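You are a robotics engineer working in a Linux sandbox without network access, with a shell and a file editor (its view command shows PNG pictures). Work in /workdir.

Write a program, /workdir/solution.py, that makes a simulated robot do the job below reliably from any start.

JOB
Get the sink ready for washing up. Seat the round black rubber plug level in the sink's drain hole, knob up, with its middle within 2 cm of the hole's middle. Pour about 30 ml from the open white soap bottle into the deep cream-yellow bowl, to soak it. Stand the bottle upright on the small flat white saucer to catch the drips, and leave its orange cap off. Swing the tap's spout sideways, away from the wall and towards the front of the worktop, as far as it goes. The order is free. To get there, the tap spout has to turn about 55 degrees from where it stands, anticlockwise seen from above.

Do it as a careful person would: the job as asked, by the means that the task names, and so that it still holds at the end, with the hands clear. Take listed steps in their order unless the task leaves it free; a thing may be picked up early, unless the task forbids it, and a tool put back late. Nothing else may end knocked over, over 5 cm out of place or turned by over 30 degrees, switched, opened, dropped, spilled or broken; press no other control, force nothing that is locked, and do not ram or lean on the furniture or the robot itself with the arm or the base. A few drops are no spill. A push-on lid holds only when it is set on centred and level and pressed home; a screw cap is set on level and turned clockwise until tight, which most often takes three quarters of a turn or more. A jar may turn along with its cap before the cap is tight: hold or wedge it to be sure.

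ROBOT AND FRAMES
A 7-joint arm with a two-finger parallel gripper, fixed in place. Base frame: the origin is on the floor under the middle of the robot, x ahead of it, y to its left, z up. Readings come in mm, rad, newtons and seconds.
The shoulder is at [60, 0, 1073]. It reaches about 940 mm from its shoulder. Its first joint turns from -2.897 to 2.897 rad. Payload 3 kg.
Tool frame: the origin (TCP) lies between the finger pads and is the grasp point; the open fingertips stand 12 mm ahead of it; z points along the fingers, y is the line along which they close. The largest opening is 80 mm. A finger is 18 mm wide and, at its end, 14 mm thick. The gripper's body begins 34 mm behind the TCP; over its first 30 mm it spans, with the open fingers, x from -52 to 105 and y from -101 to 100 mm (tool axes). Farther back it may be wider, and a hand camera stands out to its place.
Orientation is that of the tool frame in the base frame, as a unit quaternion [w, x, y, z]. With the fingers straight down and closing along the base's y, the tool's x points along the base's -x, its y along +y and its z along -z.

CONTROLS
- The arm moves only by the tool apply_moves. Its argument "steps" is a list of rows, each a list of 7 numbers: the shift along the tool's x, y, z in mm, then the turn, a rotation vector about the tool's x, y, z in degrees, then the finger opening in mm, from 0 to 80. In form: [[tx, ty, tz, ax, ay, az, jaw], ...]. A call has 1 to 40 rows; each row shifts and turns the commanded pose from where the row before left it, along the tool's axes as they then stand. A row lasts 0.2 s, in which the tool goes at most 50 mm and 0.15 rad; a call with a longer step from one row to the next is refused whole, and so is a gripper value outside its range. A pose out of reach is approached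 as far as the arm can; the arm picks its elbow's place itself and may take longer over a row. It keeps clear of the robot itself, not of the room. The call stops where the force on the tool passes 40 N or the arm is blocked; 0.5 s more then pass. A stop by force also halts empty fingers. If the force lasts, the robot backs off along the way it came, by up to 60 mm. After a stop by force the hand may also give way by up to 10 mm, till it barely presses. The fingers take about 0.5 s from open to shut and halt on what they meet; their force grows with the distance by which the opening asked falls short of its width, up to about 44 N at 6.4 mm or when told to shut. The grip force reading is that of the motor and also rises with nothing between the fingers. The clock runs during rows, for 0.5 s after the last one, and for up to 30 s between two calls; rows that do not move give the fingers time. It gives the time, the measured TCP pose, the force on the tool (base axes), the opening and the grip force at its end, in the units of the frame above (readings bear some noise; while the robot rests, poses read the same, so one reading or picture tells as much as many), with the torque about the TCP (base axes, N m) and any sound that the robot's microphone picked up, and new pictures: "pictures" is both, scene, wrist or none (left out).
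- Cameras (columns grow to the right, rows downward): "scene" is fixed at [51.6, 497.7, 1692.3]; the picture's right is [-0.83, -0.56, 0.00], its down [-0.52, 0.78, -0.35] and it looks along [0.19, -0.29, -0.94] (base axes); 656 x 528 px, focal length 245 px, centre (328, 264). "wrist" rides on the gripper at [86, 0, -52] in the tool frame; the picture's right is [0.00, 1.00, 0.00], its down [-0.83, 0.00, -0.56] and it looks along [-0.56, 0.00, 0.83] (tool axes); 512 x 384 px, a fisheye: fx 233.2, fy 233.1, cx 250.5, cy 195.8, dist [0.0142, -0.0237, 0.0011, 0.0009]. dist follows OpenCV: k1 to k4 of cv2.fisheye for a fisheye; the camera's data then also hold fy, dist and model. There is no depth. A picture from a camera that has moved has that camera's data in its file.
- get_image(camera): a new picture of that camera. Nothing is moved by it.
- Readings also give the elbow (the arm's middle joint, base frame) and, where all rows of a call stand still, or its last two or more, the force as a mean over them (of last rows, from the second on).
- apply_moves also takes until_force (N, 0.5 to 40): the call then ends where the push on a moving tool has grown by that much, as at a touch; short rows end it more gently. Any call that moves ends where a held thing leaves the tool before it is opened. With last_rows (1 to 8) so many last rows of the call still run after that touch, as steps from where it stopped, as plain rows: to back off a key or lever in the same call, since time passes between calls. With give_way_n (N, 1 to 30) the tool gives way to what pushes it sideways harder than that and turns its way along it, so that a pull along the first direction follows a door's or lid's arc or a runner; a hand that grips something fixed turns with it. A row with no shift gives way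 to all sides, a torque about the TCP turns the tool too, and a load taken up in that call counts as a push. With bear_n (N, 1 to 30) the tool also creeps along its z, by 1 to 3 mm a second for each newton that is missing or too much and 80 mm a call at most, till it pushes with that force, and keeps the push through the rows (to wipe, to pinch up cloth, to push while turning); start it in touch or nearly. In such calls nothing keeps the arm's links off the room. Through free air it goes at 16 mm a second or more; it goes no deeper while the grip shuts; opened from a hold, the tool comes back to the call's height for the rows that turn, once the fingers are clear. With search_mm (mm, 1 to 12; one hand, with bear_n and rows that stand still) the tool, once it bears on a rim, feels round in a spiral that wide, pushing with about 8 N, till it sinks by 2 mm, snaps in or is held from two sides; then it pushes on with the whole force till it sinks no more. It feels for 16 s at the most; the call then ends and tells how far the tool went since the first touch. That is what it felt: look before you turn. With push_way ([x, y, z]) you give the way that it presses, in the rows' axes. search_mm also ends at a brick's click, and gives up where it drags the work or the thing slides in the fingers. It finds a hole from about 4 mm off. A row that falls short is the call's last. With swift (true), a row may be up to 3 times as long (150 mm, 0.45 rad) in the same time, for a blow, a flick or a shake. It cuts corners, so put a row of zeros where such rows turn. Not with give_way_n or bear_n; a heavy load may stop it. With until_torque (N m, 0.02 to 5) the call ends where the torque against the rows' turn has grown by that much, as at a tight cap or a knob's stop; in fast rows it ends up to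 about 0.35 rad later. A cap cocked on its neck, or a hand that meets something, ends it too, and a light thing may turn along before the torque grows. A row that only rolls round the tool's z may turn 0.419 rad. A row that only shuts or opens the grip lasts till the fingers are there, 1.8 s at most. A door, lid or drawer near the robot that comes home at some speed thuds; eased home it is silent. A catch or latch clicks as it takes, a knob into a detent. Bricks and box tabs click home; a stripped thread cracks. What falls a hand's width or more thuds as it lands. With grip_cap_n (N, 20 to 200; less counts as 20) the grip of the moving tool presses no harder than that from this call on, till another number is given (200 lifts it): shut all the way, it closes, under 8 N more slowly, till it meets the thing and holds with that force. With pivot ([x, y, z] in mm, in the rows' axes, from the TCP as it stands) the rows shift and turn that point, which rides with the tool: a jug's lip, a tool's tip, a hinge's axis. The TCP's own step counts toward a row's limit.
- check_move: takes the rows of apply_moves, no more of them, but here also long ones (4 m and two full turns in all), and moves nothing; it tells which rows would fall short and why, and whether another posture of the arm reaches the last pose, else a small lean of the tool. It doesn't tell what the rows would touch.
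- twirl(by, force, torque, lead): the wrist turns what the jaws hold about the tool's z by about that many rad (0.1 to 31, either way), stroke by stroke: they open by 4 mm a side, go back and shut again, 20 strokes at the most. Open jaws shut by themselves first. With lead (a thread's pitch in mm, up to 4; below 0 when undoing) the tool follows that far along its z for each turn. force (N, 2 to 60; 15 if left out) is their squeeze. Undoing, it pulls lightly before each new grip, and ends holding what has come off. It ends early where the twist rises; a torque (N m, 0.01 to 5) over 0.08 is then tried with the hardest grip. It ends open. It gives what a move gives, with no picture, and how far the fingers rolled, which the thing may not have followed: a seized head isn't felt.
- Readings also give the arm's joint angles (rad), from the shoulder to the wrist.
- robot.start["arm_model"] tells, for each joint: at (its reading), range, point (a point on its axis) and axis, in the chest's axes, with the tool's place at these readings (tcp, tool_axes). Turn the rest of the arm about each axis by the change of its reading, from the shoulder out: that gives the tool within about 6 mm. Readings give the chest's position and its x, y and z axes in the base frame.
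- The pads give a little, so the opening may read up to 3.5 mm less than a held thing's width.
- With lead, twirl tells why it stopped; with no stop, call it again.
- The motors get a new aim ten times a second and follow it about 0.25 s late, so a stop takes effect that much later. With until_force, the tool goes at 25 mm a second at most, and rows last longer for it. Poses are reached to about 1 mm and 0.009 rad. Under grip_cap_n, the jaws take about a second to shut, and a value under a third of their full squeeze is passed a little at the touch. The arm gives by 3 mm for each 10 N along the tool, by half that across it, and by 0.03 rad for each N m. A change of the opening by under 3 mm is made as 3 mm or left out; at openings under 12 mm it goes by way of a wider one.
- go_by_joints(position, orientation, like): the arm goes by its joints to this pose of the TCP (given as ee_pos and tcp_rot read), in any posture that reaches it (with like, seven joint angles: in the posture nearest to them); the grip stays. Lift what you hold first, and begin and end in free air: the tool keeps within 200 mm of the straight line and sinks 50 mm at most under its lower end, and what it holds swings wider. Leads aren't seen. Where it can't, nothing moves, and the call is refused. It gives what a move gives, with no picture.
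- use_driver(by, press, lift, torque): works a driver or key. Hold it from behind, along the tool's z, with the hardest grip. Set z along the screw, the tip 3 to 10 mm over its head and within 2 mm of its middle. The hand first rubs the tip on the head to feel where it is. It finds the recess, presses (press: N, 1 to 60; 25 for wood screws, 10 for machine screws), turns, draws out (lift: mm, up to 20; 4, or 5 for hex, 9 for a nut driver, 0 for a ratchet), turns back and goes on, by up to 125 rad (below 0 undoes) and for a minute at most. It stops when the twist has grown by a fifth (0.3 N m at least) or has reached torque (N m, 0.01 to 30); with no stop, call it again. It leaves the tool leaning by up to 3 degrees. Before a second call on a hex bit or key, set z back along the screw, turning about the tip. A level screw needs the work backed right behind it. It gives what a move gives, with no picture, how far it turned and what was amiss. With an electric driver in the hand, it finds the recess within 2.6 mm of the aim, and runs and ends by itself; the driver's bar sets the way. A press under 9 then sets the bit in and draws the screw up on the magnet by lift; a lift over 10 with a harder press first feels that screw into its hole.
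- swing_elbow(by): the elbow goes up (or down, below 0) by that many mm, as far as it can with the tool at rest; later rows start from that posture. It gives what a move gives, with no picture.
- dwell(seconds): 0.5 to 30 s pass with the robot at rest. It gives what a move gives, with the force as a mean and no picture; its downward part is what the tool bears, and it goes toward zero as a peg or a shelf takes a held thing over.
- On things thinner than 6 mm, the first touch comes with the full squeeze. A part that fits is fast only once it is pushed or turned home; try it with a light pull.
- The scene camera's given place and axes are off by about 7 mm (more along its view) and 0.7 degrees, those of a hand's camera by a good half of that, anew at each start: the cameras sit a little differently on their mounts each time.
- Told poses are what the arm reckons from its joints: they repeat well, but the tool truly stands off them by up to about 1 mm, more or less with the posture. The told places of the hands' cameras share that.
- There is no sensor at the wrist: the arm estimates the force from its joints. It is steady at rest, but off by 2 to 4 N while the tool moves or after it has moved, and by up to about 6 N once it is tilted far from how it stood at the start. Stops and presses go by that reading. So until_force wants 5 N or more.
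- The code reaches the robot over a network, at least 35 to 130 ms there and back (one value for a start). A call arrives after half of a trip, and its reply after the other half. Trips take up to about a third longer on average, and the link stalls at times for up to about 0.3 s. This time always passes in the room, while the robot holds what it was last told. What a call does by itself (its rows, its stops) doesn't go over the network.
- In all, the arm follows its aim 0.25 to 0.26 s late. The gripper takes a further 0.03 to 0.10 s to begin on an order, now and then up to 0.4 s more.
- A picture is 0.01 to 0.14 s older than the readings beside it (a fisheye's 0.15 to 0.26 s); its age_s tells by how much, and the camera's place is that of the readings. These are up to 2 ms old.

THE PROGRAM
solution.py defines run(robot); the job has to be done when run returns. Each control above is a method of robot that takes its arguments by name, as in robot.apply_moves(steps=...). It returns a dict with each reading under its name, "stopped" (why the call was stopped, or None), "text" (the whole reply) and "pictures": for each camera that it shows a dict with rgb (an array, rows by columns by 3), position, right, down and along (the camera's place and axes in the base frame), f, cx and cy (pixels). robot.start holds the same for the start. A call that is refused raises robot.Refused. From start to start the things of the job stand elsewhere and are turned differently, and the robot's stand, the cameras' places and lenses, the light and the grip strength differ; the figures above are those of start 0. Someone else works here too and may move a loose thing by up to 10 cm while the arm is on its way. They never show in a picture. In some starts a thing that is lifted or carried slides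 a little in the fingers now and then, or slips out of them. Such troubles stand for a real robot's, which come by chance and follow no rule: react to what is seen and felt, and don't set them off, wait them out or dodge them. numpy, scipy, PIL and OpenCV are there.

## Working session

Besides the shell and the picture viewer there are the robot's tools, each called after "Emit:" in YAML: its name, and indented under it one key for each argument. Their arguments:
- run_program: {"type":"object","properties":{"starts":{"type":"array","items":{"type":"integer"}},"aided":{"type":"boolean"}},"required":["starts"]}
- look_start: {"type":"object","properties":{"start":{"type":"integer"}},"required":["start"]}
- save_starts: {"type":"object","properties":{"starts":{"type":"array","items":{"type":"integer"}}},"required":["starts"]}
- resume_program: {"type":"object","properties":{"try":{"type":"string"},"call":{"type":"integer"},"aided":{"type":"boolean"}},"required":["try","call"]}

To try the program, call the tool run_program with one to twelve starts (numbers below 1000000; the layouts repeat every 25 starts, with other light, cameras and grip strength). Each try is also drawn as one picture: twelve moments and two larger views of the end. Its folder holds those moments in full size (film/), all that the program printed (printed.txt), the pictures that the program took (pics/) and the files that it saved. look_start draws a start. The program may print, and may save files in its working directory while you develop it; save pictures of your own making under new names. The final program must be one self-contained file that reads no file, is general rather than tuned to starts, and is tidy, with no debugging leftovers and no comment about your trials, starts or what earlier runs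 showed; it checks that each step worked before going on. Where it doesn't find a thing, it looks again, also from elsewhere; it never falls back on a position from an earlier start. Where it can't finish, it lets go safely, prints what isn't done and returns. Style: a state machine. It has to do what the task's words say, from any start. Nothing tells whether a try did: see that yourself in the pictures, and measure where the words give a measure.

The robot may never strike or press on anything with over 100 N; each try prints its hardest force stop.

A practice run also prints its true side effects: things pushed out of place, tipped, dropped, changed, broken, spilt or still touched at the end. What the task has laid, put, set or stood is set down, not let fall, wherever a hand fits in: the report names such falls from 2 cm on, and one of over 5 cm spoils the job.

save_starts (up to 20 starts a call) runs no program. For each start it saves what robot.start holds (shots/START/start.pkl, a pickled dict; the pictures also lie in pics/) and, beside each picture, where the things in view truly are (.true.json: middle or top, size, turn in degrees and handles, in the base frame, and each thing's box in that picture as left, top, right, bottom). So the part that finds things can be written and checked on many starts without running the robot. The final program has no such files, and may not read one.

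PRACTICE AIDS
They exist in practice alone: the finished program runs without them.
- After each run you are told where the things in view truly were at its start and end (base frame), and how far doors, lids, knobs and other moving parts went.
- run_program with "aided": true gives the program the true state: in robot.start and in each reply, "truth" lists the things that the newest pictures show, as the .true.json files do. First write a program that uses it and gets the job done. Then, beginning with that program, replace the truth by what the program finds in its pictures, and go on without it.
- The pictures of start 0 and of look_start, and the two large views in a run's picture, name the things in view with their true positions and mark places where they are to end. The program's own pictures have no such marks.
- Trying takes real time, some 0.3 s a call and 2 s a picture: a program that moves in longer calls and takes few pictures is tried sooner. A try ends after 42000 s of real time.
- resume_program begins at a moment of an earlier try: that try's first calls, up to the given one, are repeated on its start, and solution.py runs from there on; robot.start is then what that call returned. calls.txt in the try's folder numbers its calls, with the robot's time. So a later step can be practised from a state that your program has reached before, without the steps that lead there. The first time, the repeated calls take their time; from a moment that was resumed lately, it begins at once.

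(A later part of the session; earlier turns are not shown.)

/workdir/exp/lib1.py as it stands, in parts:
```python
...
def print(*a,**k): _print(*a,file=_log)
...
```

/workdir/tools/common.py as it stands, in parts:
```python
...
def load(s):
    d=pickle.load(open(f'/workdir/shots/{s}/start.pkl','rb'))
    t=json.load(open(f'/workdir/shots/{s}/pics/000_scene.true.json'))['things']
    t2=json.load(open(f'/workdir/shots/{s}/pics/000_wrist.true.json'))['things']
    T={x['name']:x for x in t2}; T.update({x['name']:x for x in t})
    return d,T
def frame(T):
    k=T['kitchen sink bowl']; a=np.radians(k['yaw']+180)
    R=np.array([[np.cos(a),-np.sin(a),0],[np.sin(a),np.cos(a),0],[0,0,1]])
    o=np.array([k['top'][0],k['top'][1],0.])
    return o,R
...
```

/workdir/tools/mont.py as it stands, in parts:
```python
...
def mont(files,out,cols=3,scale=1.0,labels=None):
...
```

View /workdir/view/a.png

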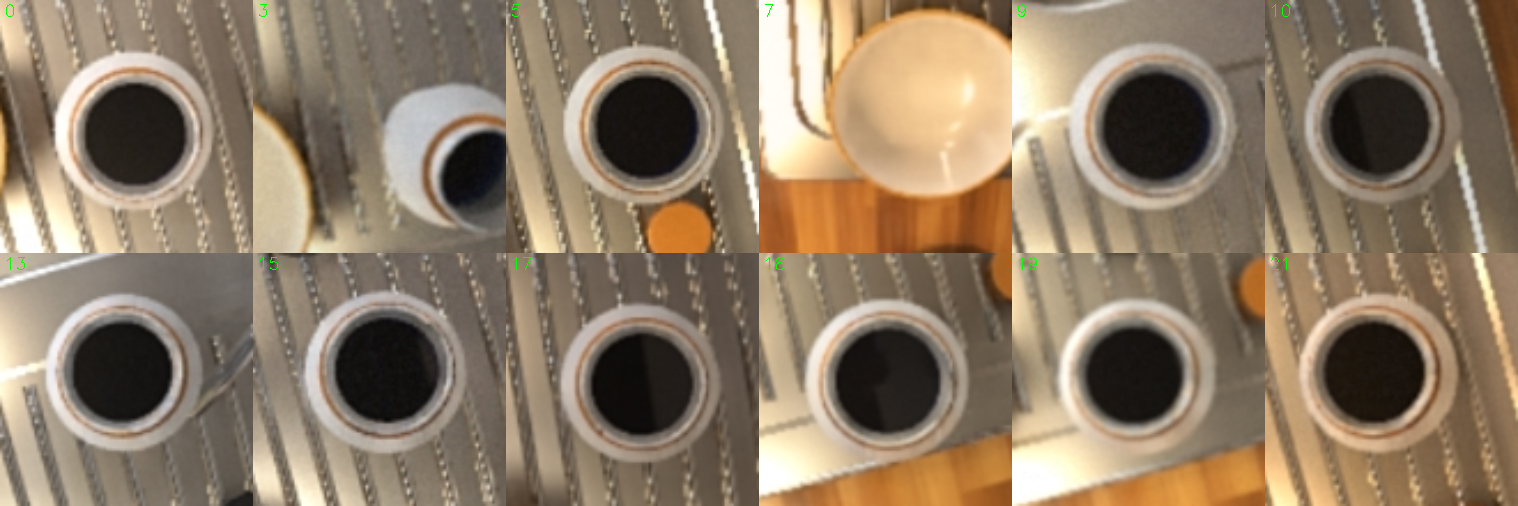

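View /workdir/view/b.png

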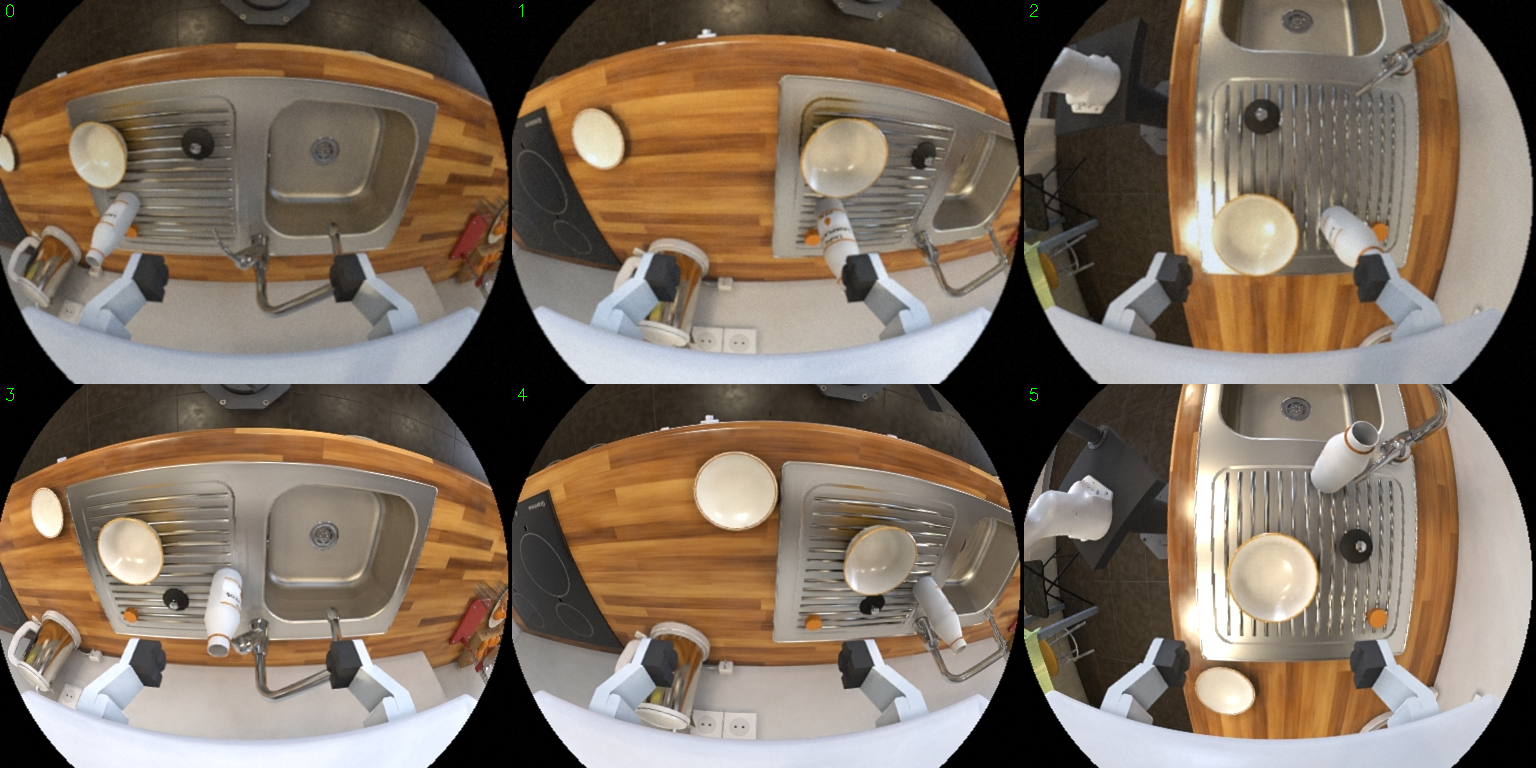

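```bash
cd /workdir; ls; ls exp tools runs; cat exp/lib1.py; cat exp/kin.py
```

```text
exp
pics
runs
shots
solution.py
start0
tools
view
exp:
e1.py
e2.py
e3.py
e4.py
e5.py
kin.py
lib0.py
lib1.py

runs:
003_start1
004_start2
005_start2
006_start2
007_start2
008_start0
008_start10
008_start13
008_start15
008_start17
008_start18
008_start19
008_start21
008_start3
008_start5
008_start7
008_start9

tools:
common.py
feas.py
mont.py
pp.py
summ.py
summ2.py
import numpy as np, pickle, time
_log=open('log.txt','w',buffering=1)
_print=print
def print(*a,**k): _print(*a,file=_log)
from scipy.spatial.transform import Rotation as Rot
np.set_printoptions(precision=2,suppress=True,linewidth=200)
def rz(a):
    a=np.radians(a); return np.array([[np.cos(a),-np.sin(a),0],[np.sin(a),np.cos(a),0],[0,0,1]])
def ry(a):
    a=np.radians(a); return np.array([[np.cos(a),0,np.sin(a)],[0,1,0],[-np.sin(a),0,np.cos(a)]])
def q2R(q): return Rot.from_quat([q[1],q[2],q[3],q[0]]).as_matrix()
def R2q(R):
    x,y,z,w=Rot.from_matrix(R).as_quat(); return [w,x,y,z]
def tool(head,tilt,roll=0):
    """fingers lean by tilt from straight down toward head; roll 0: camera on the near side, 180: far/upper side"""
    return rz(head)@ry(180-tilt)@rz(roll)
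class A:
    def __init__(s,robot,truth=None):
        s.r=robot; s.last=robot.start; s.jaw=80; s.log=[]
        T={x['name']:x for x in (truth or robot.start['truth'])}; s.T=T
        k=T['kitchen sink bowl']; s.K=rz(k['yaw']+180); s.o=np.array([k['top'][0],k['top'][1],0.])
    def k(s,p): return (np.array(p,float)-s.o)@s.K
    def pos(s,n): return s.k(s.T[n]['centre'])
    def pose(s): return s.k(s.last['ee_pos']), s.K.T@q2R(s.last['tcp_rot'])
    def take(s,r,tag=''):
        s.last=r
        for x in r.get('truth') or []: s.T[x['name']]=x
        p,R=s.pose()
        print(tag,'t',r['time'],'p',p,'z',R[:,2],'F',r['force'],'M',r['wrist_torque'],'w',r['grip_width'],r['gripper_force'],'q',np.array(r['joint angles']),'stop',r['stopped'])
        return r
    def rows(s,p1,R1,step=40,ang=7,jaw=None):
        p,R=s.pose(); p1=np.array(p1,float)
        rv=Rot.from_matrix(R.T@R1).as_rotvec(degrees=True)
        n=max(1,int(np.ceil(max(np.linalg.norm(p1-p)/step,np.linalg.norm(rv)/ang))))
        dR=Rot.from_rotvec(rv/n,degrees=True).as_matrix(); out=[]
        for i in range(n):
            out.append([*(R.T@(p1-p)/n),*(rv/n),s.jaw]); R=R@dR
        return [[float(v) for v in r] for r in out]
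    def move(s,p1,R1=None,step=40,ang=7,jaw=None,tag='',**kw):
        if jaw is not None: s.jaw=jaw
        if R1 is None: R1=s.pose()[1]
        rows=s.rows(p1,R1,step,ang)
        pics=kw.pop('pictures',None)
        while rows:
            k=dict(kw)
            if len(rows)<=40 and pics: rows+= [[0,0,0,0,0,0,s.jaw]]*min(2,40-len(rows)); k['pictures']=pics
            r=s.take(s.r.apply_moves(steps=rows[:40],**k),tag); rows=rows[40:]
            if r['stopped']: break
        p,R=s.pose(); print('    err',p-p1,Rot.from_matrix(R1.T@R).as_rotvec(degrees=True))
        return r
    def grip(s,jaw,**kw):
        s.jaw=jaw; return s.take(s.r.apply_moves(steps=[[0,0,0,0,0,0,jaw]]*3,**kw),'grip')
    def joints(s,p,R,like=None):
        kw={} if like is None else {'like':[float(v) for v in like]}
        return s.take(s.r.go_by_joints(position=[float(v) for v in s.o+s.K@np.array(p,float)],orientation=[float(v) for v in R2q(s.K@R)],**kw),'joints')
def cross_matrix(a):
    return np.array([[0,-a[2],a[1]],[a[2],0,-a[0]],[-a[1],a[0],0.]])
def hand_spheres():
    s=[]
    for y in np.linspace(-80,80,7):
        s+=[(0,y,-56,22),(0,y,-78,30)]
    s+=[(0,0,-110,45),(0,0,-140,46),(0,45,-122,30),(0,70,-120,22)]
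    s+=[(90,0,-58,24),(90,14,-58,20),(90,-14,-58,20),(60,0,-80,16),(40,0,-92,16)]
    return np.array(s,float)
class Kin:
    def __init__(s,start,o,K):
        m=start['arm_model']; C=np.array(start['chest axes']).T; c=np.array(start['chest position'])
        s.q0=np.array(m['at']); s.lo,s.hi=np.array(m['range']).T
        s.pt=((np.array(m['point'])@C.T+c)-o)@K; ax=np.array(m['axis'])@C.T@K; s.ax=ax/np.linalg.norm(ax,axis=1)[:,None]
        s.p0=(np.array(m['tcp'])@C.T+c-o)@K; s.R0=Rot.from_matrix(K.T@C@np.array(m['tool_axes']).T).as_matrix()
        s.S=np.array([cross_matrix(a) for a in s.ax]); s.S2=s.S@s.S
        P,a=s.pt,s.ax; W=P[4]; B=[]
        for t in(.4,.7,1): B.append((2,P[1]+t*(P[2]-P[1]),62))
        for t in(-55,0,55): B.append((3,P[3]+t*a[3],60))
        for t in(330,280,225): B.append((4,W-t*a[4],60))
        for t,u,r in((180,50,45),(130,82,35),(90,88,35),(50,92,35),(0,82,50),(0,35,52),(0,-5,52)): B.append((4,W-t*a[4]+u*a[5],r))
        for t in(70,105,142): B.append((5,P[6]-t*a[6],47))
        for x,y,z,r in hand_spheres(): B.append((6,s.p0+s.R0@[x,y,z],r))
        s.link=np.array([b[0] for b in B]); s.ball=np.array([b[1] for b in B]); s.rad=np.array([b[2] for b in B],float)
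    def links(s,q):
        d=np.atleast_2d(q)-s.q0; n=len(d); R=np.tile(np.eye(3),(n,1,1)); t=np.zeros((n,3)); Rs=[];ts=[]
        for j in range(7):
            r=np.eye(3)+np.sin(d[:,j,None,None])*s.S[j]+(1-np.cos(d[:,j,None,None]))*s.S2[j]
            t=t+np.einsum('nij,nj->ni',R,s.pt[j]-r@s.pt[j]); R=R@r; Rs.append(R); ts.append(t)
        return np.stack(Rs,1),np.stack(ts,1)
    def fk(s,q):
        R,t=s.links(q); return R[:,6]@s.p0+t[:,6],R[:,6]@s.R0
    def balls(s,q):
        R,t=s.links(q); return np.einsum('nbij,bj->nbi',R[:,s.link],s.ball)+t[:,s.link]
    def ik(s,p,Rt,q,iters=40,margin=.06):
        q=np.array(np.atleast_2d(q),float)
        for it in range(iters+1):
            R,t=s.links(q); tcp=R[:,6]@s.p0+t[:,6]
            e=np.concatenate([(p-tcp)/300,Rot.from_matrix(Rt@(R[:,6]@s.R0).transpose(0,2,1)).as_rotvec()],1)
            err=np.linalg.norm(e,axis=1)
            if it==iters or err.max()<1e-4: break
            a=np.einsum('njab,jb->nja',R,s.ax); c=np.einsum('njab,jb->nja',R,s.pt)+t
            J=np.concatenate([np.cross(a,tcp[:,None]-c)/300,a],2)
            e*=np.minimum(1,.5/(err+1e-9))[:,None]
            for _ in range(2):
                dq=(J@np.linalg.solve(J.transpose(0,2,1)@J+2e-3*np.eye(6),e[...,None]))[...,0]
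                stuck=((q<=s.lo+margin)&(dq<0))|((q>=s.hi-margin)&(dq>0))
                if not stuck.any(): break
                J=J*~stuck[...,None]
            q=np.clip(q+dq,s.lo+margin,s.hi-margin)
        return q,err<3e-3
def seg_dist(P,a,b):
    a=np.array(a,float);d=np.array(b,float)-a
    t=np.clip((P-a)@d/(d@d),0,1); return np.linalg.norm(P-a-t[...,None]*d,axis=-1)
def box_dist(P,lo,hi):
    d=np.maximum(np.array(lo)-P,P-np.array(hi)); return np.linalg.norm(np.maximum(d,0),axis=-1)+np.minimum(d.max(-1),0)
def cyl_dist(P,c,r,z0,z1):
    a=np.hypot(P[...,0]-c[0],P[...,1]-c[1])-r; b=np.maximum(z0-P[...,2],P[...,2]-z1)
    return np.hypot(np.maximum(a,0),np.maximum(b,0))+np.minimum(np.maximum(a,b),0)
def room(P,things,spout=135):
    top=box_dist(P,(-252,-3000,0),(400,3000,903))
    rr=np.abs(P[...,:2]-[5,0])-[85,90]; inside=60-(np.linalg.norm(np.maximum(rr,0),axis=-1)+np.minimum(rr.max(-1),0))
    basin=np.minimum(np.hypot(np.maximum(inside,0),np.maximum(P[...,2]-903,0))+np.minimum(inside,0),P[...,2]-749)
    d=[np.maximum(top,basin),355-P[...,0],box_dist(P,(-25,-520,1510),(400,440,2000)),box_dist(P,(-150,-1700,1500),(400,-1000,2000)),cyl_dist(P,(221,-865),105,900,1150)]
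    u=np.array([np.cos(np.radians(spout)),np.sin(np.radians(spout)),0]); o=np.array([175,-176,0.]); Z=np.array([0,0,1.])
    for a,b,r in((o+900*Z,o+975*Z,24),(o+975*Z,o+1095*Z,16),(o+1100*Z,o+170*u+1108*Z,13),(o+172*u+1105*Z,o+184*u+992*Z,13),
                 ((175,-176,930),(130,-215,988),22),((130,-215,998),(88,-251,1003),10),((88,-251,1003),(60,-274,975),10)):
        d.append(seg_dist(P,a,b)-r)
    for n,c in things.items():
        if n=='bottle': d+= [cyl_dist(P,c,30,902,1030),cyl_dist(P,c,20,1030,1090)]
        else:
            r,h={'bowl':(70,961),'saucer':(62,924),'plug':(32,929),'cap':(19,918)}[n]; d.append(cyl_dist(P,c,r,900,h))
    return np.min(d,0)
```

```bash
cd /workdir; cat tools/common.py tools/mont.py; cat exp/e5.py; cat exp/e4.py; cat shots/0/pics/000_scene.true.json | head -150
```

```text
import pickle, json, numpy as np, cv2
def load(s):
    d=pickle.load(open(f'/workdir/shots/{s}/start.pkl','rb'))
    t=json.load(open(f'/workdir/shots/{s}/pics/000_scene.true.json'))['things']
    t2=json.load(open(f'/workdir/shots/{s}/pics/000_wrist.true.json'))['things']
    T={x['name']:x for x in t2}; T.update({x['name']:x for x in t})
    return d,T
def frame(T):
    k=T['kitchen sink bowl']; a=np.radians(k['yaw']+180)
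    R=np.array([[np.cos(a),-np.sin(a),0],[np.sin(a),np.cos(a),0],[0,0,1]])
    o=np.array([k['top'][0],k['top'][1],0.])
    return o,R
def project(p,P):
    P=np.asarray(P,float)
    d=P-np.asarray(p['position'])
    x=d@np.asarray(p['right']); y=d@np.asarray(p['down']); z=d@np.asarray(p['along'])
    if p.get('model')=='fisheye':
        r=np.hypot(x,y)+1e-9; th=np.arctan2(r,z); k=p['dist']; t2=th*th
        td=th*(1+t2*(k[0]+t2*(k[1]+t2*(k[2]+t2*k[3]))))
        u=p['cx']+p['f']*td*x/r; v=p['cy']+p['fy']*td*y/r
        ok=th<1.2
    else:
        zz=np.maximum(z,1e-3)
        u=p['cx']+p['f']*x/zz; v=p['cy']+p['f']*y/zz; ok=z>1
    return np.stack([u,v],-1),ok
def ortho(p,o,R,z,xr,yr,res):
    xs=np.arange(xr[0],xr[1],res); ys=np.arange(yr[0],yr[1],res)
    X,Y=np.meshgrid(xs[::-1],ys[::-1],indexing='ij')
    P=o+np.stack([X,Y,np.full_like(X,z,dtype=float)],-1)@R.T
    uv,ok=project(p,P); uv[~ok]=-10
    return cv2.remap(p['rgb'],uv[...,0].astype('f4'),uv[...,1].astype('f4'),cv2.INTER_CUBIC)
def pic(path):
    p=json.load(open(path+'.json')); p['rgb']=cv2.imread(path+'.png')[...,::-1].copy(); return p
def toK(p,o,R):
    q=dict(p); q['position']=(np.array(p['position'])-o)@R
    for k in('right','down','along'): q[k]=np.array(p[k])@R
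    return q
def plane(p,c,e1,e2,r1,r2,res,grid=20):
    a=np.arange(r1[0],r1[1],res); b=np.arange(r2[1],r2[0],-res)
    A,B=np.meshgrid(a,b)
    P=np.array(c,float)+A[...,None]*np.array(e1,float)+B[...,None]*np.array(e2,float)
    uv,ok=project(p,P); uv[~ok]=-10
    im=cv2.remap(p['rgb'],uv[...,0].astype('f4'),uv[...,1].astype('f4'),cv2.INTER_CUBIC)[...,::-1].copy()
    if grid:
        ov=im.copy()
        for v in np.arange(np.ceil(r1[0]/grid)*grid,r1[1],grid):
            x=int(round((v-r1[0])/res)); cv2.line(ov,(x,0),(x,im.shape[0]),(255,255,0),1); cv2.putText(im,'%d'%v,(x+1,im.shape[0]-3),0,0.33,(0,0,255),1)
        for v in np.arange(np.ceil(r2[0]/grid)*grid,r2[1],grid):
            y=int(round((r2[1]-v)/res)); cv2.line(ov,(0,y),(im.shape[1],y),(255,255,0),1); cv2.putText(im,'%d'%v,(1,y-1),0,0.33,(0,0,255),1)
        im=cv2.addWeighted(im,0.75,ov,0.25,0)
    return im
def facing(p,c):
    d=np.array(c[:2],float)-p['position'][:2]; d/=np.linalg.norm(d); return np.array([d[1],-d[0],0])
import sys, cv2, numpy as np
def mont(files,out,cols=3,scale=1.0,labels=None):
    ims=[cv2.imread(f) if isinstance(f,str) else f for f in files]
    ims=[cv2.resize(i,None,fx=scale,fy=scale,interpolation=cv2.INTER_AREA if scale<1 else cv2.INTER_CUBIC) for i in ims]
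    h=max(i.shape[0] for i in ims); w=max(i.shape[1] for i in ims)
    rows=(len(ims)+cols-1)//cols
    M=np.zeros((rows*h,cols*w,3),np.uint8)
    for k,i in enumerate(ims):
        r,c=divmod(k,cols); M[r*h:r*h+i.shape[0],c*w:c*w+i.shape[1]]=i
        cv2.putText(M,str(labels[k]) if labels else str(k),(c*w+4,r*h+16),0,0.55,(0,255,0),1)
    cv2.imwrite(out,M)
if __name__=='__main__':
    mont(sys.argv[4:],sys.argv[1],int(sys.argv[2]),float(sys.argv[3]),[f.split('/')[-1][:-4] for f in sys.argv[4:]])
def run(robot):
    a=A(robot); pics=[]
    B='dish soap bottle'
    def keep(r,tag):
        for x in r['truth']: a.T[x['name']]=x
        for c in r['pictures']:
            p=dict(r['pictures'][c]); p.update(tag=tag,cam=c,ee=r['ee_pos'],rot=r['tcp_rot'],T=dict(a.T),q=r['joint angles']); pics.append(p)
    keep(robot.start,'start')
    p,R=a.pose()
    a.move([min(p[0],-150),p[1],1250],R)
    keep(a.move([-150,-200,1250],tool(0,0),pictures='both'),'S1')
    keep(a.move([-170,-620,1200],tool(0,5),pictures='wrist'),'S2')
    a.move([-120,-450,1220],tool(-90,0))
    keep(a.move([-60,-420,1220],tool(90,25,180),pictures='wrist'),'S3')
    b=a.pos(B); h=max(75,np.degrees(np.arctan2(b[1]-a.k([60,0,0])[1],b[0]-a.k([60,0,0])[0]))+70)
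    R=tool(h,34,180)
    cam=np.array([b[0],b[1],1090+135]); p=cam-R@[87.4,0.5,-52.6]
    keep(a.move(p,R,pictures='wrist'),'top')
    pickle.dump(dict(pics=pics,o=a.o,K=a.K),open('pics.pkl','wb'))
rng=np.random.default_rng(0)
def goj(a,kin,p,R,things={},near=None):
    q,ok=kin.ik(np.array(p,float),R,rng.uniform(kin.lo,kin.hi,(100,7))*[0.6,.5,.5,1,1,1,1],margin=.25)
    q=q[ok]; q0=np.array(a.last['joint angles'])
    c=np.linalg.norm((q-q0)*[2,2,2,1,.5,.5,.3],axis=1); q=q[c.argmin()]
    print('like',q); return a.joints(p,R,q)
def run(robot):
    a=A(robot); kin=Kin(robot.start,a.o,a.K)
    B='dish soap bottle'
    h=60; AL=25; R=tool(h,90-AL,180); z=R[:,2]; GZ=1005
    b=a.pos(B); g=np.array([b[0],b[1],GZ])
    a.move([-150,-400,1300],tool(0,0))
    goj(a,kin,g-140*z+[0,0,150],R)
    a.move(g-70*z,R,pictures='wrist')
    b=a.pos(B); g=np.array([b[0],b[1],GZ]); print('bottle',b)
    a.move(g-70*z,R)
    a.move(g-4*z,R,step=15,pictures='wrist')
    a.grip(0,pictures='wrist')
    a.move(g+[0,0,90],R,step=20,pictures='wrist')
    print(a.T[B])
    h=80; lag=0; pics=[]
    def keep(r,tag):
        a.T.update({x['name']:x for x in r['truth']})
        p=dict(r['pictures']['wrist']); p.update(tag=tag,time=r.get('time'),tool=a.pose(),bottle=a.T[B],bowl=a.pos('yellow cereal bowl'),o=a.o,K=a.K); pics.append(p)
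    def at(th,fwd=15,dz=0,hh=80,tag=None):
        c=a.pos('yellow cereal bowl')
        R=tool(hh,90-AL-lag,180)
        up=R.T@[0,0,1]; fw=R.T@[np.cos(np.radians(hh)),np.sin(np.radians(hh)),0]
        lip=(1090-GZ)*up+14*fw+[0,0,4]
        Rt=tool(hh,90-AL-lag-th,180)
        zl=max(1003,(975 if th<52 else 950)+188*np.cos(np.radians(th))+16*np.sin(np.radians(th)))+dz
        p=np.array([c[0],c[1],zl])-Rt@lip+fwd*R@fw
        keep(a.move(p,Rt,step=25,ang=4,tag='th%d'%th,pictures='wrist'),tag or 'th%.1f'%th)
    def survey(k):
        at(65,0,tag='v%d'%k); at(50,-20,tag='v%d'%k); at(40,-90,tag='v%d'%k); at(40,-80,hh=110,tag='v%d'%k)
        at(20,-40)
        for i in range(2):
            at(0,-20,dz=30);at(0,-20,tag='up%d'%k)
            r=a.take(robot.dwell(seconds=5)); print('   weigh',k,r['mean force'])
        keep(robot.get_image(camera='wrist'),'up%d'%k)
        at(25,-20); at(50,-20); at(70,10); at(78)
    at(0,-20); at(25,-20); at(45,-20)
    lag=45-a.T[B]['tilt']; print('lag',lag)
    at(60,0); at(75); 
    survey(0)
    for k,th in enumerate([82.5,83.5,84.5,85.5,87,88.5]):
        at(th-2); at(th-1); at(th)
        for i in range(8):
            r=a.take(robot.apply_moves(steps=[[0,0,0,0,0,0,0]]*(1 if i<4 else 12),pictures='wrist')); keep(r,'hold%.1f'%th)
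        at(76)
        survey(k+1)
    pickle.dump(pics,open('pics.pkl','wb'))
{"time_s": 0.0, "things": [{"name": "sink plug", "centre": [419.0, 446.0, 915.0], "size": [64.0, 64.0, 27.0], "yaw": -13.0, "tilt": 0, "foot_top_z": [902.0, 929.0], "handles": [[419.0, 446.0, 924.0]], "box": [235, 265, 254, 283]}, {"name": "kitchen sink bowl", "top": [223.0, 608.0, 749.0], "size": [260.0, 270.0], "yaw": -135.0}, {"name": "dish soap bottle", "centre": [551.0, 311.0, 996.0], "size": [60.0, 60.0, 188.0], "yaw": 132.0, "tilt": 0, "foot_top_z": [902.0, 1090.0], "box": [214, 190, 249, 233]}, {"name": "yellow cereal bowl", "centre": [442.0, 234.0, 932.0], "size": [140.0, 140.0, 59.0], "yaw": -136.0, "tilt": 0, "foot_top_z": [902.0, 961.0], "box": [254, 199, 295, 236]}, {"name": "saucer", "centre": [722.0, 33.0, 912.0], "size": [124.0, 124.0, 24.0], "yaw": -152.0, "tilt": 0, "foot_top_z": [900.0, 924.0], "box": [236, 140, 267, 164]}, {"name": "tap spout", "centre": [395.0, 608.0, 1085.0], "handles": [[382.0, 608.0, 1113.0]], "moves": "turns", "axis": [0.0, 0.0, 1.0], "pivot": [472.0, 607.0, 1002.0], "now": 20.0, "shut_open": [-10.0, 75.0], "box": [160, 288, 236, 341]}]}
```

```bash
cd /workdir; cat > tools/v1.py <<'E'
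import pickle,sys,cv2,numpy as np
sys.path.insert(0,'tools'); from mont import mont
ims=[];lab=[]
for s in sys.argv[1:]:
    d=pickle.load(open(f'runs/008_start{s}/pics.pkl','rb'))
    for p in d['pics']:
        if (p['tag'],p['cam']) in (('start','scene'),('S1','wrist'),('S2','wrist'),('S3','wrist')):
            ims.append(cv2.resize(p['rgb'][...,::-1],(512,384)) if p['cam']=='scene' else p['rgb'][...,::-1].copy()); lab.append(f"{s} {p['tag']} {p['cam']}")
mont(ims,'view/a.png',4,0.95,lab)
E
python3 tools/v1.py 0 5 13
```

```text
(no output)
```

View /workdir/view/a.png

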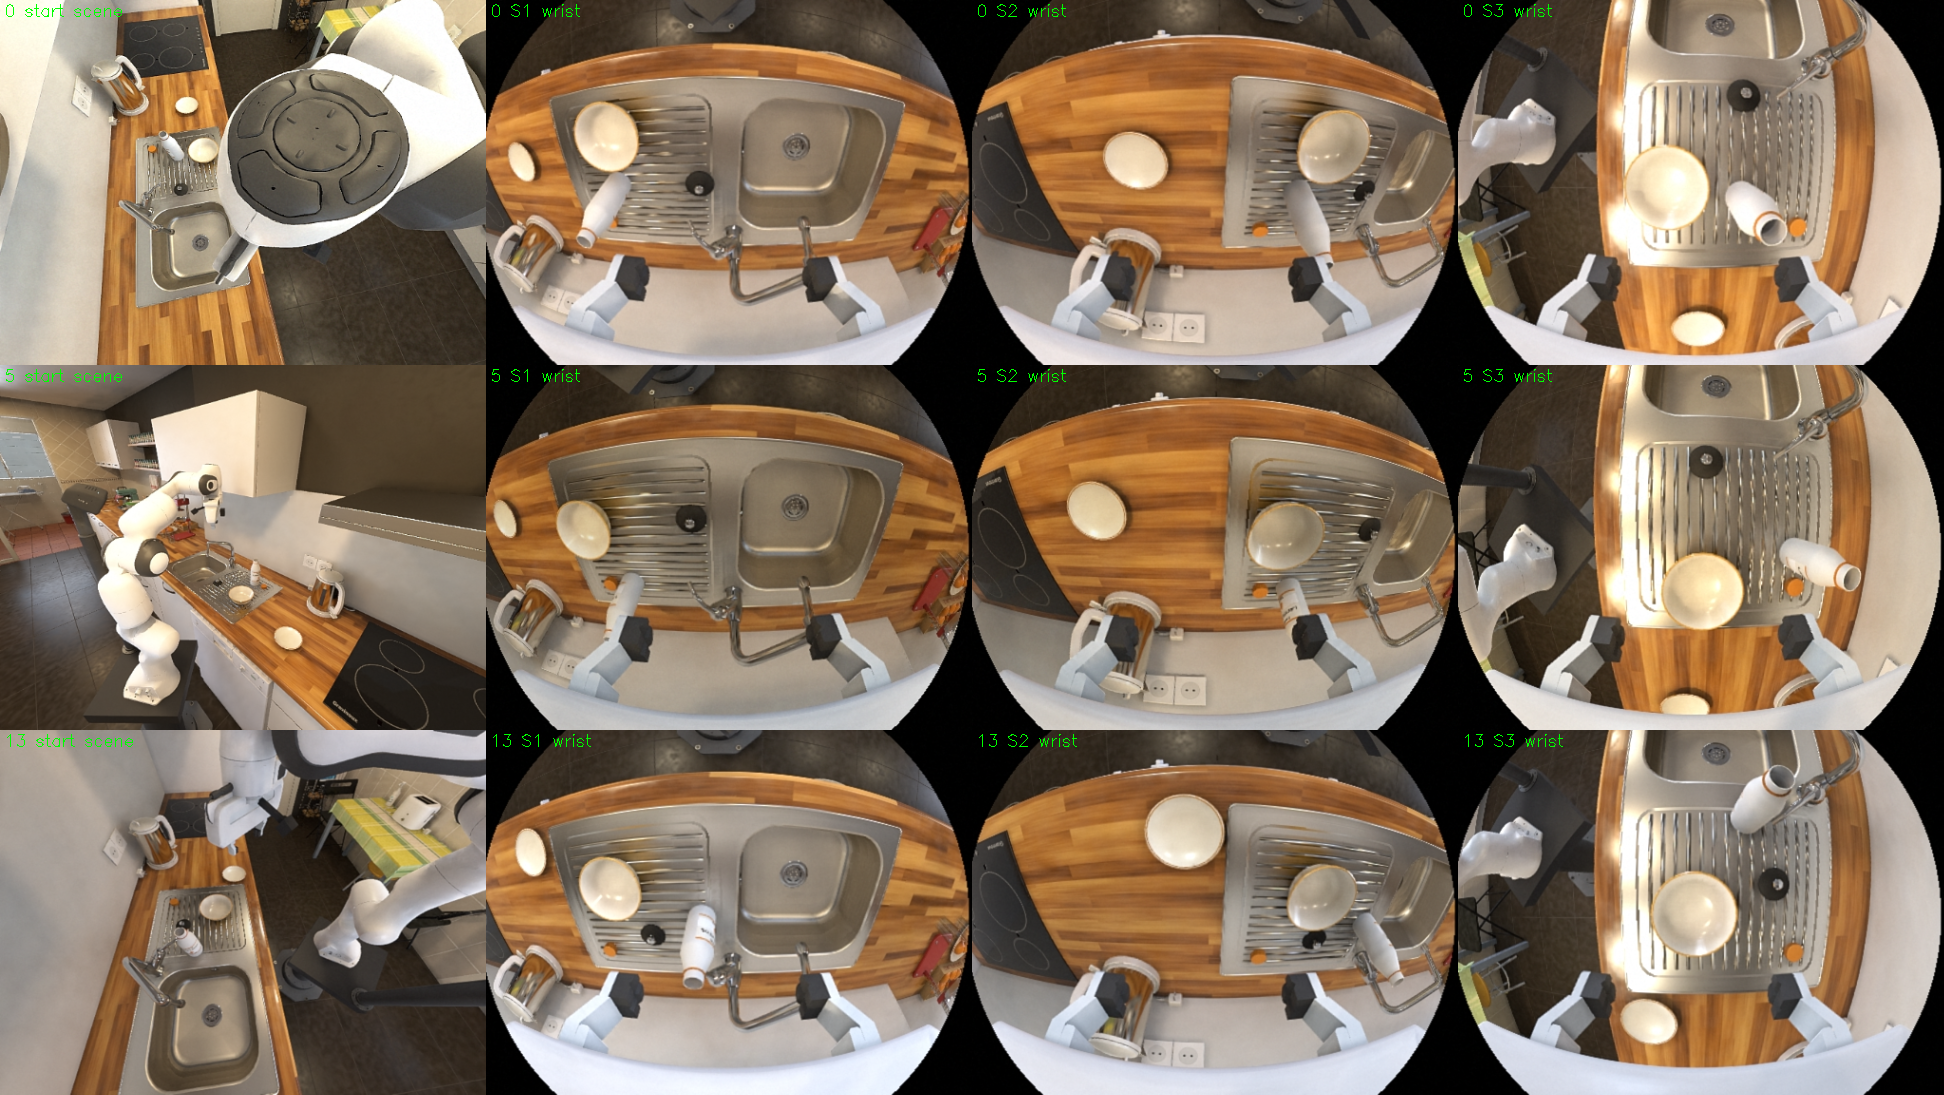

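```bash
cd /workdir; cat > tools/v2.py <<'E'
import pickle,sys,cv2,numpy as np
sys.path.insert(0,'tools'); from mont import mont
from common import *
ims=[];lab=[]
np.set_printoptions(precision=0,suppress=True)
for s in range(25):
    d,T=load(s); o,K=frame(T)
    ims.append(d['pictures']['wrist']['rgb'][...,::-1].copy()); lab.append(s)
    k=lambda p:(np.array(p)-o)@K
    print(s,'yaw',T['kitchen sink bowl']['yaw']+180,'o',o[:2],'tcp',k(d['ee_pos']),'sh',k([60,0,0])[:2],'q',np.round(np.degrees(d['joint angles'])),'|',*[k(T[n]['centre'])[:2] if n in T else None for n in('dish soap bottle','yellow cereal bowl','saucer','sink plug')])
mont(ims,'view/a.png',5,0.7,lab)
E
python3 tools/v2.py
```

```text
0 yaw 45.0 o [223. 608.] tcp [-236.   15. 1352.] sh [-545. -315.] q [ 62. -15.  24.  92.   6. 102.  86.] | [  22. -442.] [-110. -419.] [ -54. -759.] [  24. -253.]
1 yaw 45.0 o [223. 608.] tcp [-122. -393. 1307.] sh [-545. -315.] q [ 30. -20.   4. 105.   1.  95.  33.] | [ 144. -319.] [-114. -474.] [-166. -740.] [-122. -280.]
2 yaw 45.0 o [223. 679.] tcp [-293.  -99. 1375.] sh [-595. -365.] q [ 71. -21.  11.  94.   4. 106.  82.] | [ 136. -359.] [-119. -413.] [-141. -772.] [  44. -252.]
3 yaw 0.0 o [638. 122.] tcp [-244.   46. 1376.] sh [-578. -122.] q [ 18. -25.   6.  98.   3. 107.  24.] | [  55. -482.] [ -88. -492.] [-122. -915.] [ -79. -297.]
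4 yaw 45.0 o [223. 537.] tcp [-136. -347. 1348.] sh [-495. -264.] q [ 23. -28.   6. 105.   3. 103.  29.] | [ 153. -260.] [ -81. -506.] [   8. -804.] [  21. -339.]
5 yaw 45.0 o [ 82. 750.] tcp [-101. -357. 1374.] sh [-546. -515.] q [ 63.  -8.   1.  82.   0. 106.  64.] | [ 134. -433.] [ -47. -493.] [ -84. -831.] [ -40. -267.]
6 yaw 0.0 o [588. 372.] tcp [-288.  -13. 1303.] sh [-528. -372.] q [ 52. -21.   3. 106.   1.  94.  55.] | [ 141. -325.] [  10. -488.] [ -11. -910.] [  18. -330.]
7 yaw 315.0 o [ 608. -436.] tcp [-253. -137. 1378.] sh [-696.  -79.] q [-49. -12.  -3.  86.  -1. 106. -52.] | [ 115. -409.] [ -66. -503.] [ -45. -728.] [-163. -247.]
8 yaw 45.0 o [436. 537.] tcp [-300. -167. 1371.] sh [-646. -114.] q [ 23. -30.   8. 103.   4. 107.  32.] | [  72. -385.] [ -69. -364.] [-103. -662.] [  78. -238.]
9 yaw 0.0 o [638.  72.] tcp [-385. -532. 1332.] sh [-578.  -72.] q [-63.  -7.  -4.  88.  -1.  99. -67.] | [ -74. -247.] [   3. -495.] [-155. -853.] [-143. -360.]
10 yaw 45.0 o [153. 679.] tcp [-104. -362. 1383.] sh [-546. -414.] q [ 47. -12.   4.  85.   1. 107.  51.] | [ 154. -396.] [ -40. -472.] [-134. -753.] [ -95. -279.]
11 yaw 45.0 o [365. 608.] tcp [-316. -491. 1289.] sh [-646. -214.] q [  2. -21.   2. 109.   1.  92.   4.] | [  48. -447.] [-134. -399.] [-146. -898.] [-163. -254.]
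12 yaw 45.0 o [294. 537.] tcp [-263. -591. 1311.] sh [-545. -214.] q [ -5. -13.  -3.  98.  -1.  95.  -8.] | [ 189. -302.] [ -91. -448.] [ -62. -907.] [  22. -237.]
13 yaw 45.0 o [294. 608.] tcp [-177. -376. 1308.] sh [-595. -264.] q [ 26. -20.   3. 105.   1.  95.  29.] | [  37. -245.] [ -59. -420.] [-156. -659.] [  92. -368.]
14 yaw 45.0 o [294. 537.] tcp [ -79. -226. 1325.] sh [-545. -214.] q [ 39. -13.   4.  96.   1.  98.  43.] | [  57. -424.] [-115. -457.] [ -98. -761.] [-142. -305.]
15 yaw 45.0 o [400. 502.] tcp [-244.  -27. 1290.] sh [-595. -115.] q [ 51. -33.   6. 118.   3.  95.  56.] | [   4. -368.] [-148. -496.] [-196. -721.] [ -18. -254.]
16 yaw 0.0 o [638.  72.] tcp [-274. -394. 1307.] sh [-578.  -72.] q [-21. -20. -20. 103.  -7.  95. -40.] | [ 118. -438.] [-110. -488.] [-145. -687.] [ -18. -225.]
17 yaw 0.0 o [588. 472.] tcp [ -98. -248. 1336.] sh [-528. -472.] q [ 25.  -9.   2.  90.   0. 100.  27.] | [  74. -355.] [ -64. -478.] [ -71. -858.] [ -51. -311.]
18 yaw 45.0 o [223. 608.] tcp [-166. -569. 1309.] sh [-545. -315.] q [  7. -16.   3. 101.   1.  95.  10.] | [  48. -543.] [-109. -448.] [ -85. -895.] [ -74. -239.]
19 yaw 45.0 o [ 82. 750.] tcp [-104. -483. 1384.] sh [-546. -515.] q [ 45. -12.   4.  85.   1. 107.  48.] | [  51. -535.] [-103. -506.] [ -17. -830.] [  72. -427.]
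20 yaw 45.0 o [294. 679.] tcp [-382. -486. 1341.] sh [-646. -315.] q [  1. -37.   6. 113.   4. 104.   7.] | [ 180. -255.] [   6. -470.] [ -25. -745.] [ -35. -226.]
21 yaw 45.0 o [223. 608.] tcp [-175. -171. 1300.] sh [-545. -315.] q [ 60. -27.   4. 112.   2.  95.  64.] | [ 117. -393.] [-128. -514.] [ -80. -842.] [-124. -340.]
22 yaw 45.0 o [223. 608.] tcp [-107. -455. 1299.] sh [-545. -315.] q [ 25. -16.   2. 102.   1.  94.  27.] | [ 175. -339.] [-127. -526.] [ -46. -862.] [  78. -335.]
23 yaw 45.0 o [294. 537.] tcp [-370. -490. 1374.] sh [-545. -214.] q [ -0. -33.  -7. 105.  -4. 108.  -8.] | [ 175. -392.] [ -78. -475.] [ -27. -665.] [ -72. -300.]
24 yaw 45.0 o [223. 608.] tcp [-169. -255. 1387.] sh [-545. -315.] q [ 45. -23.   6.  95.   3. 108.  51.] | [ 146. -366.] [  13. -486.] [-156. -878.] [ -83. -343.]
```

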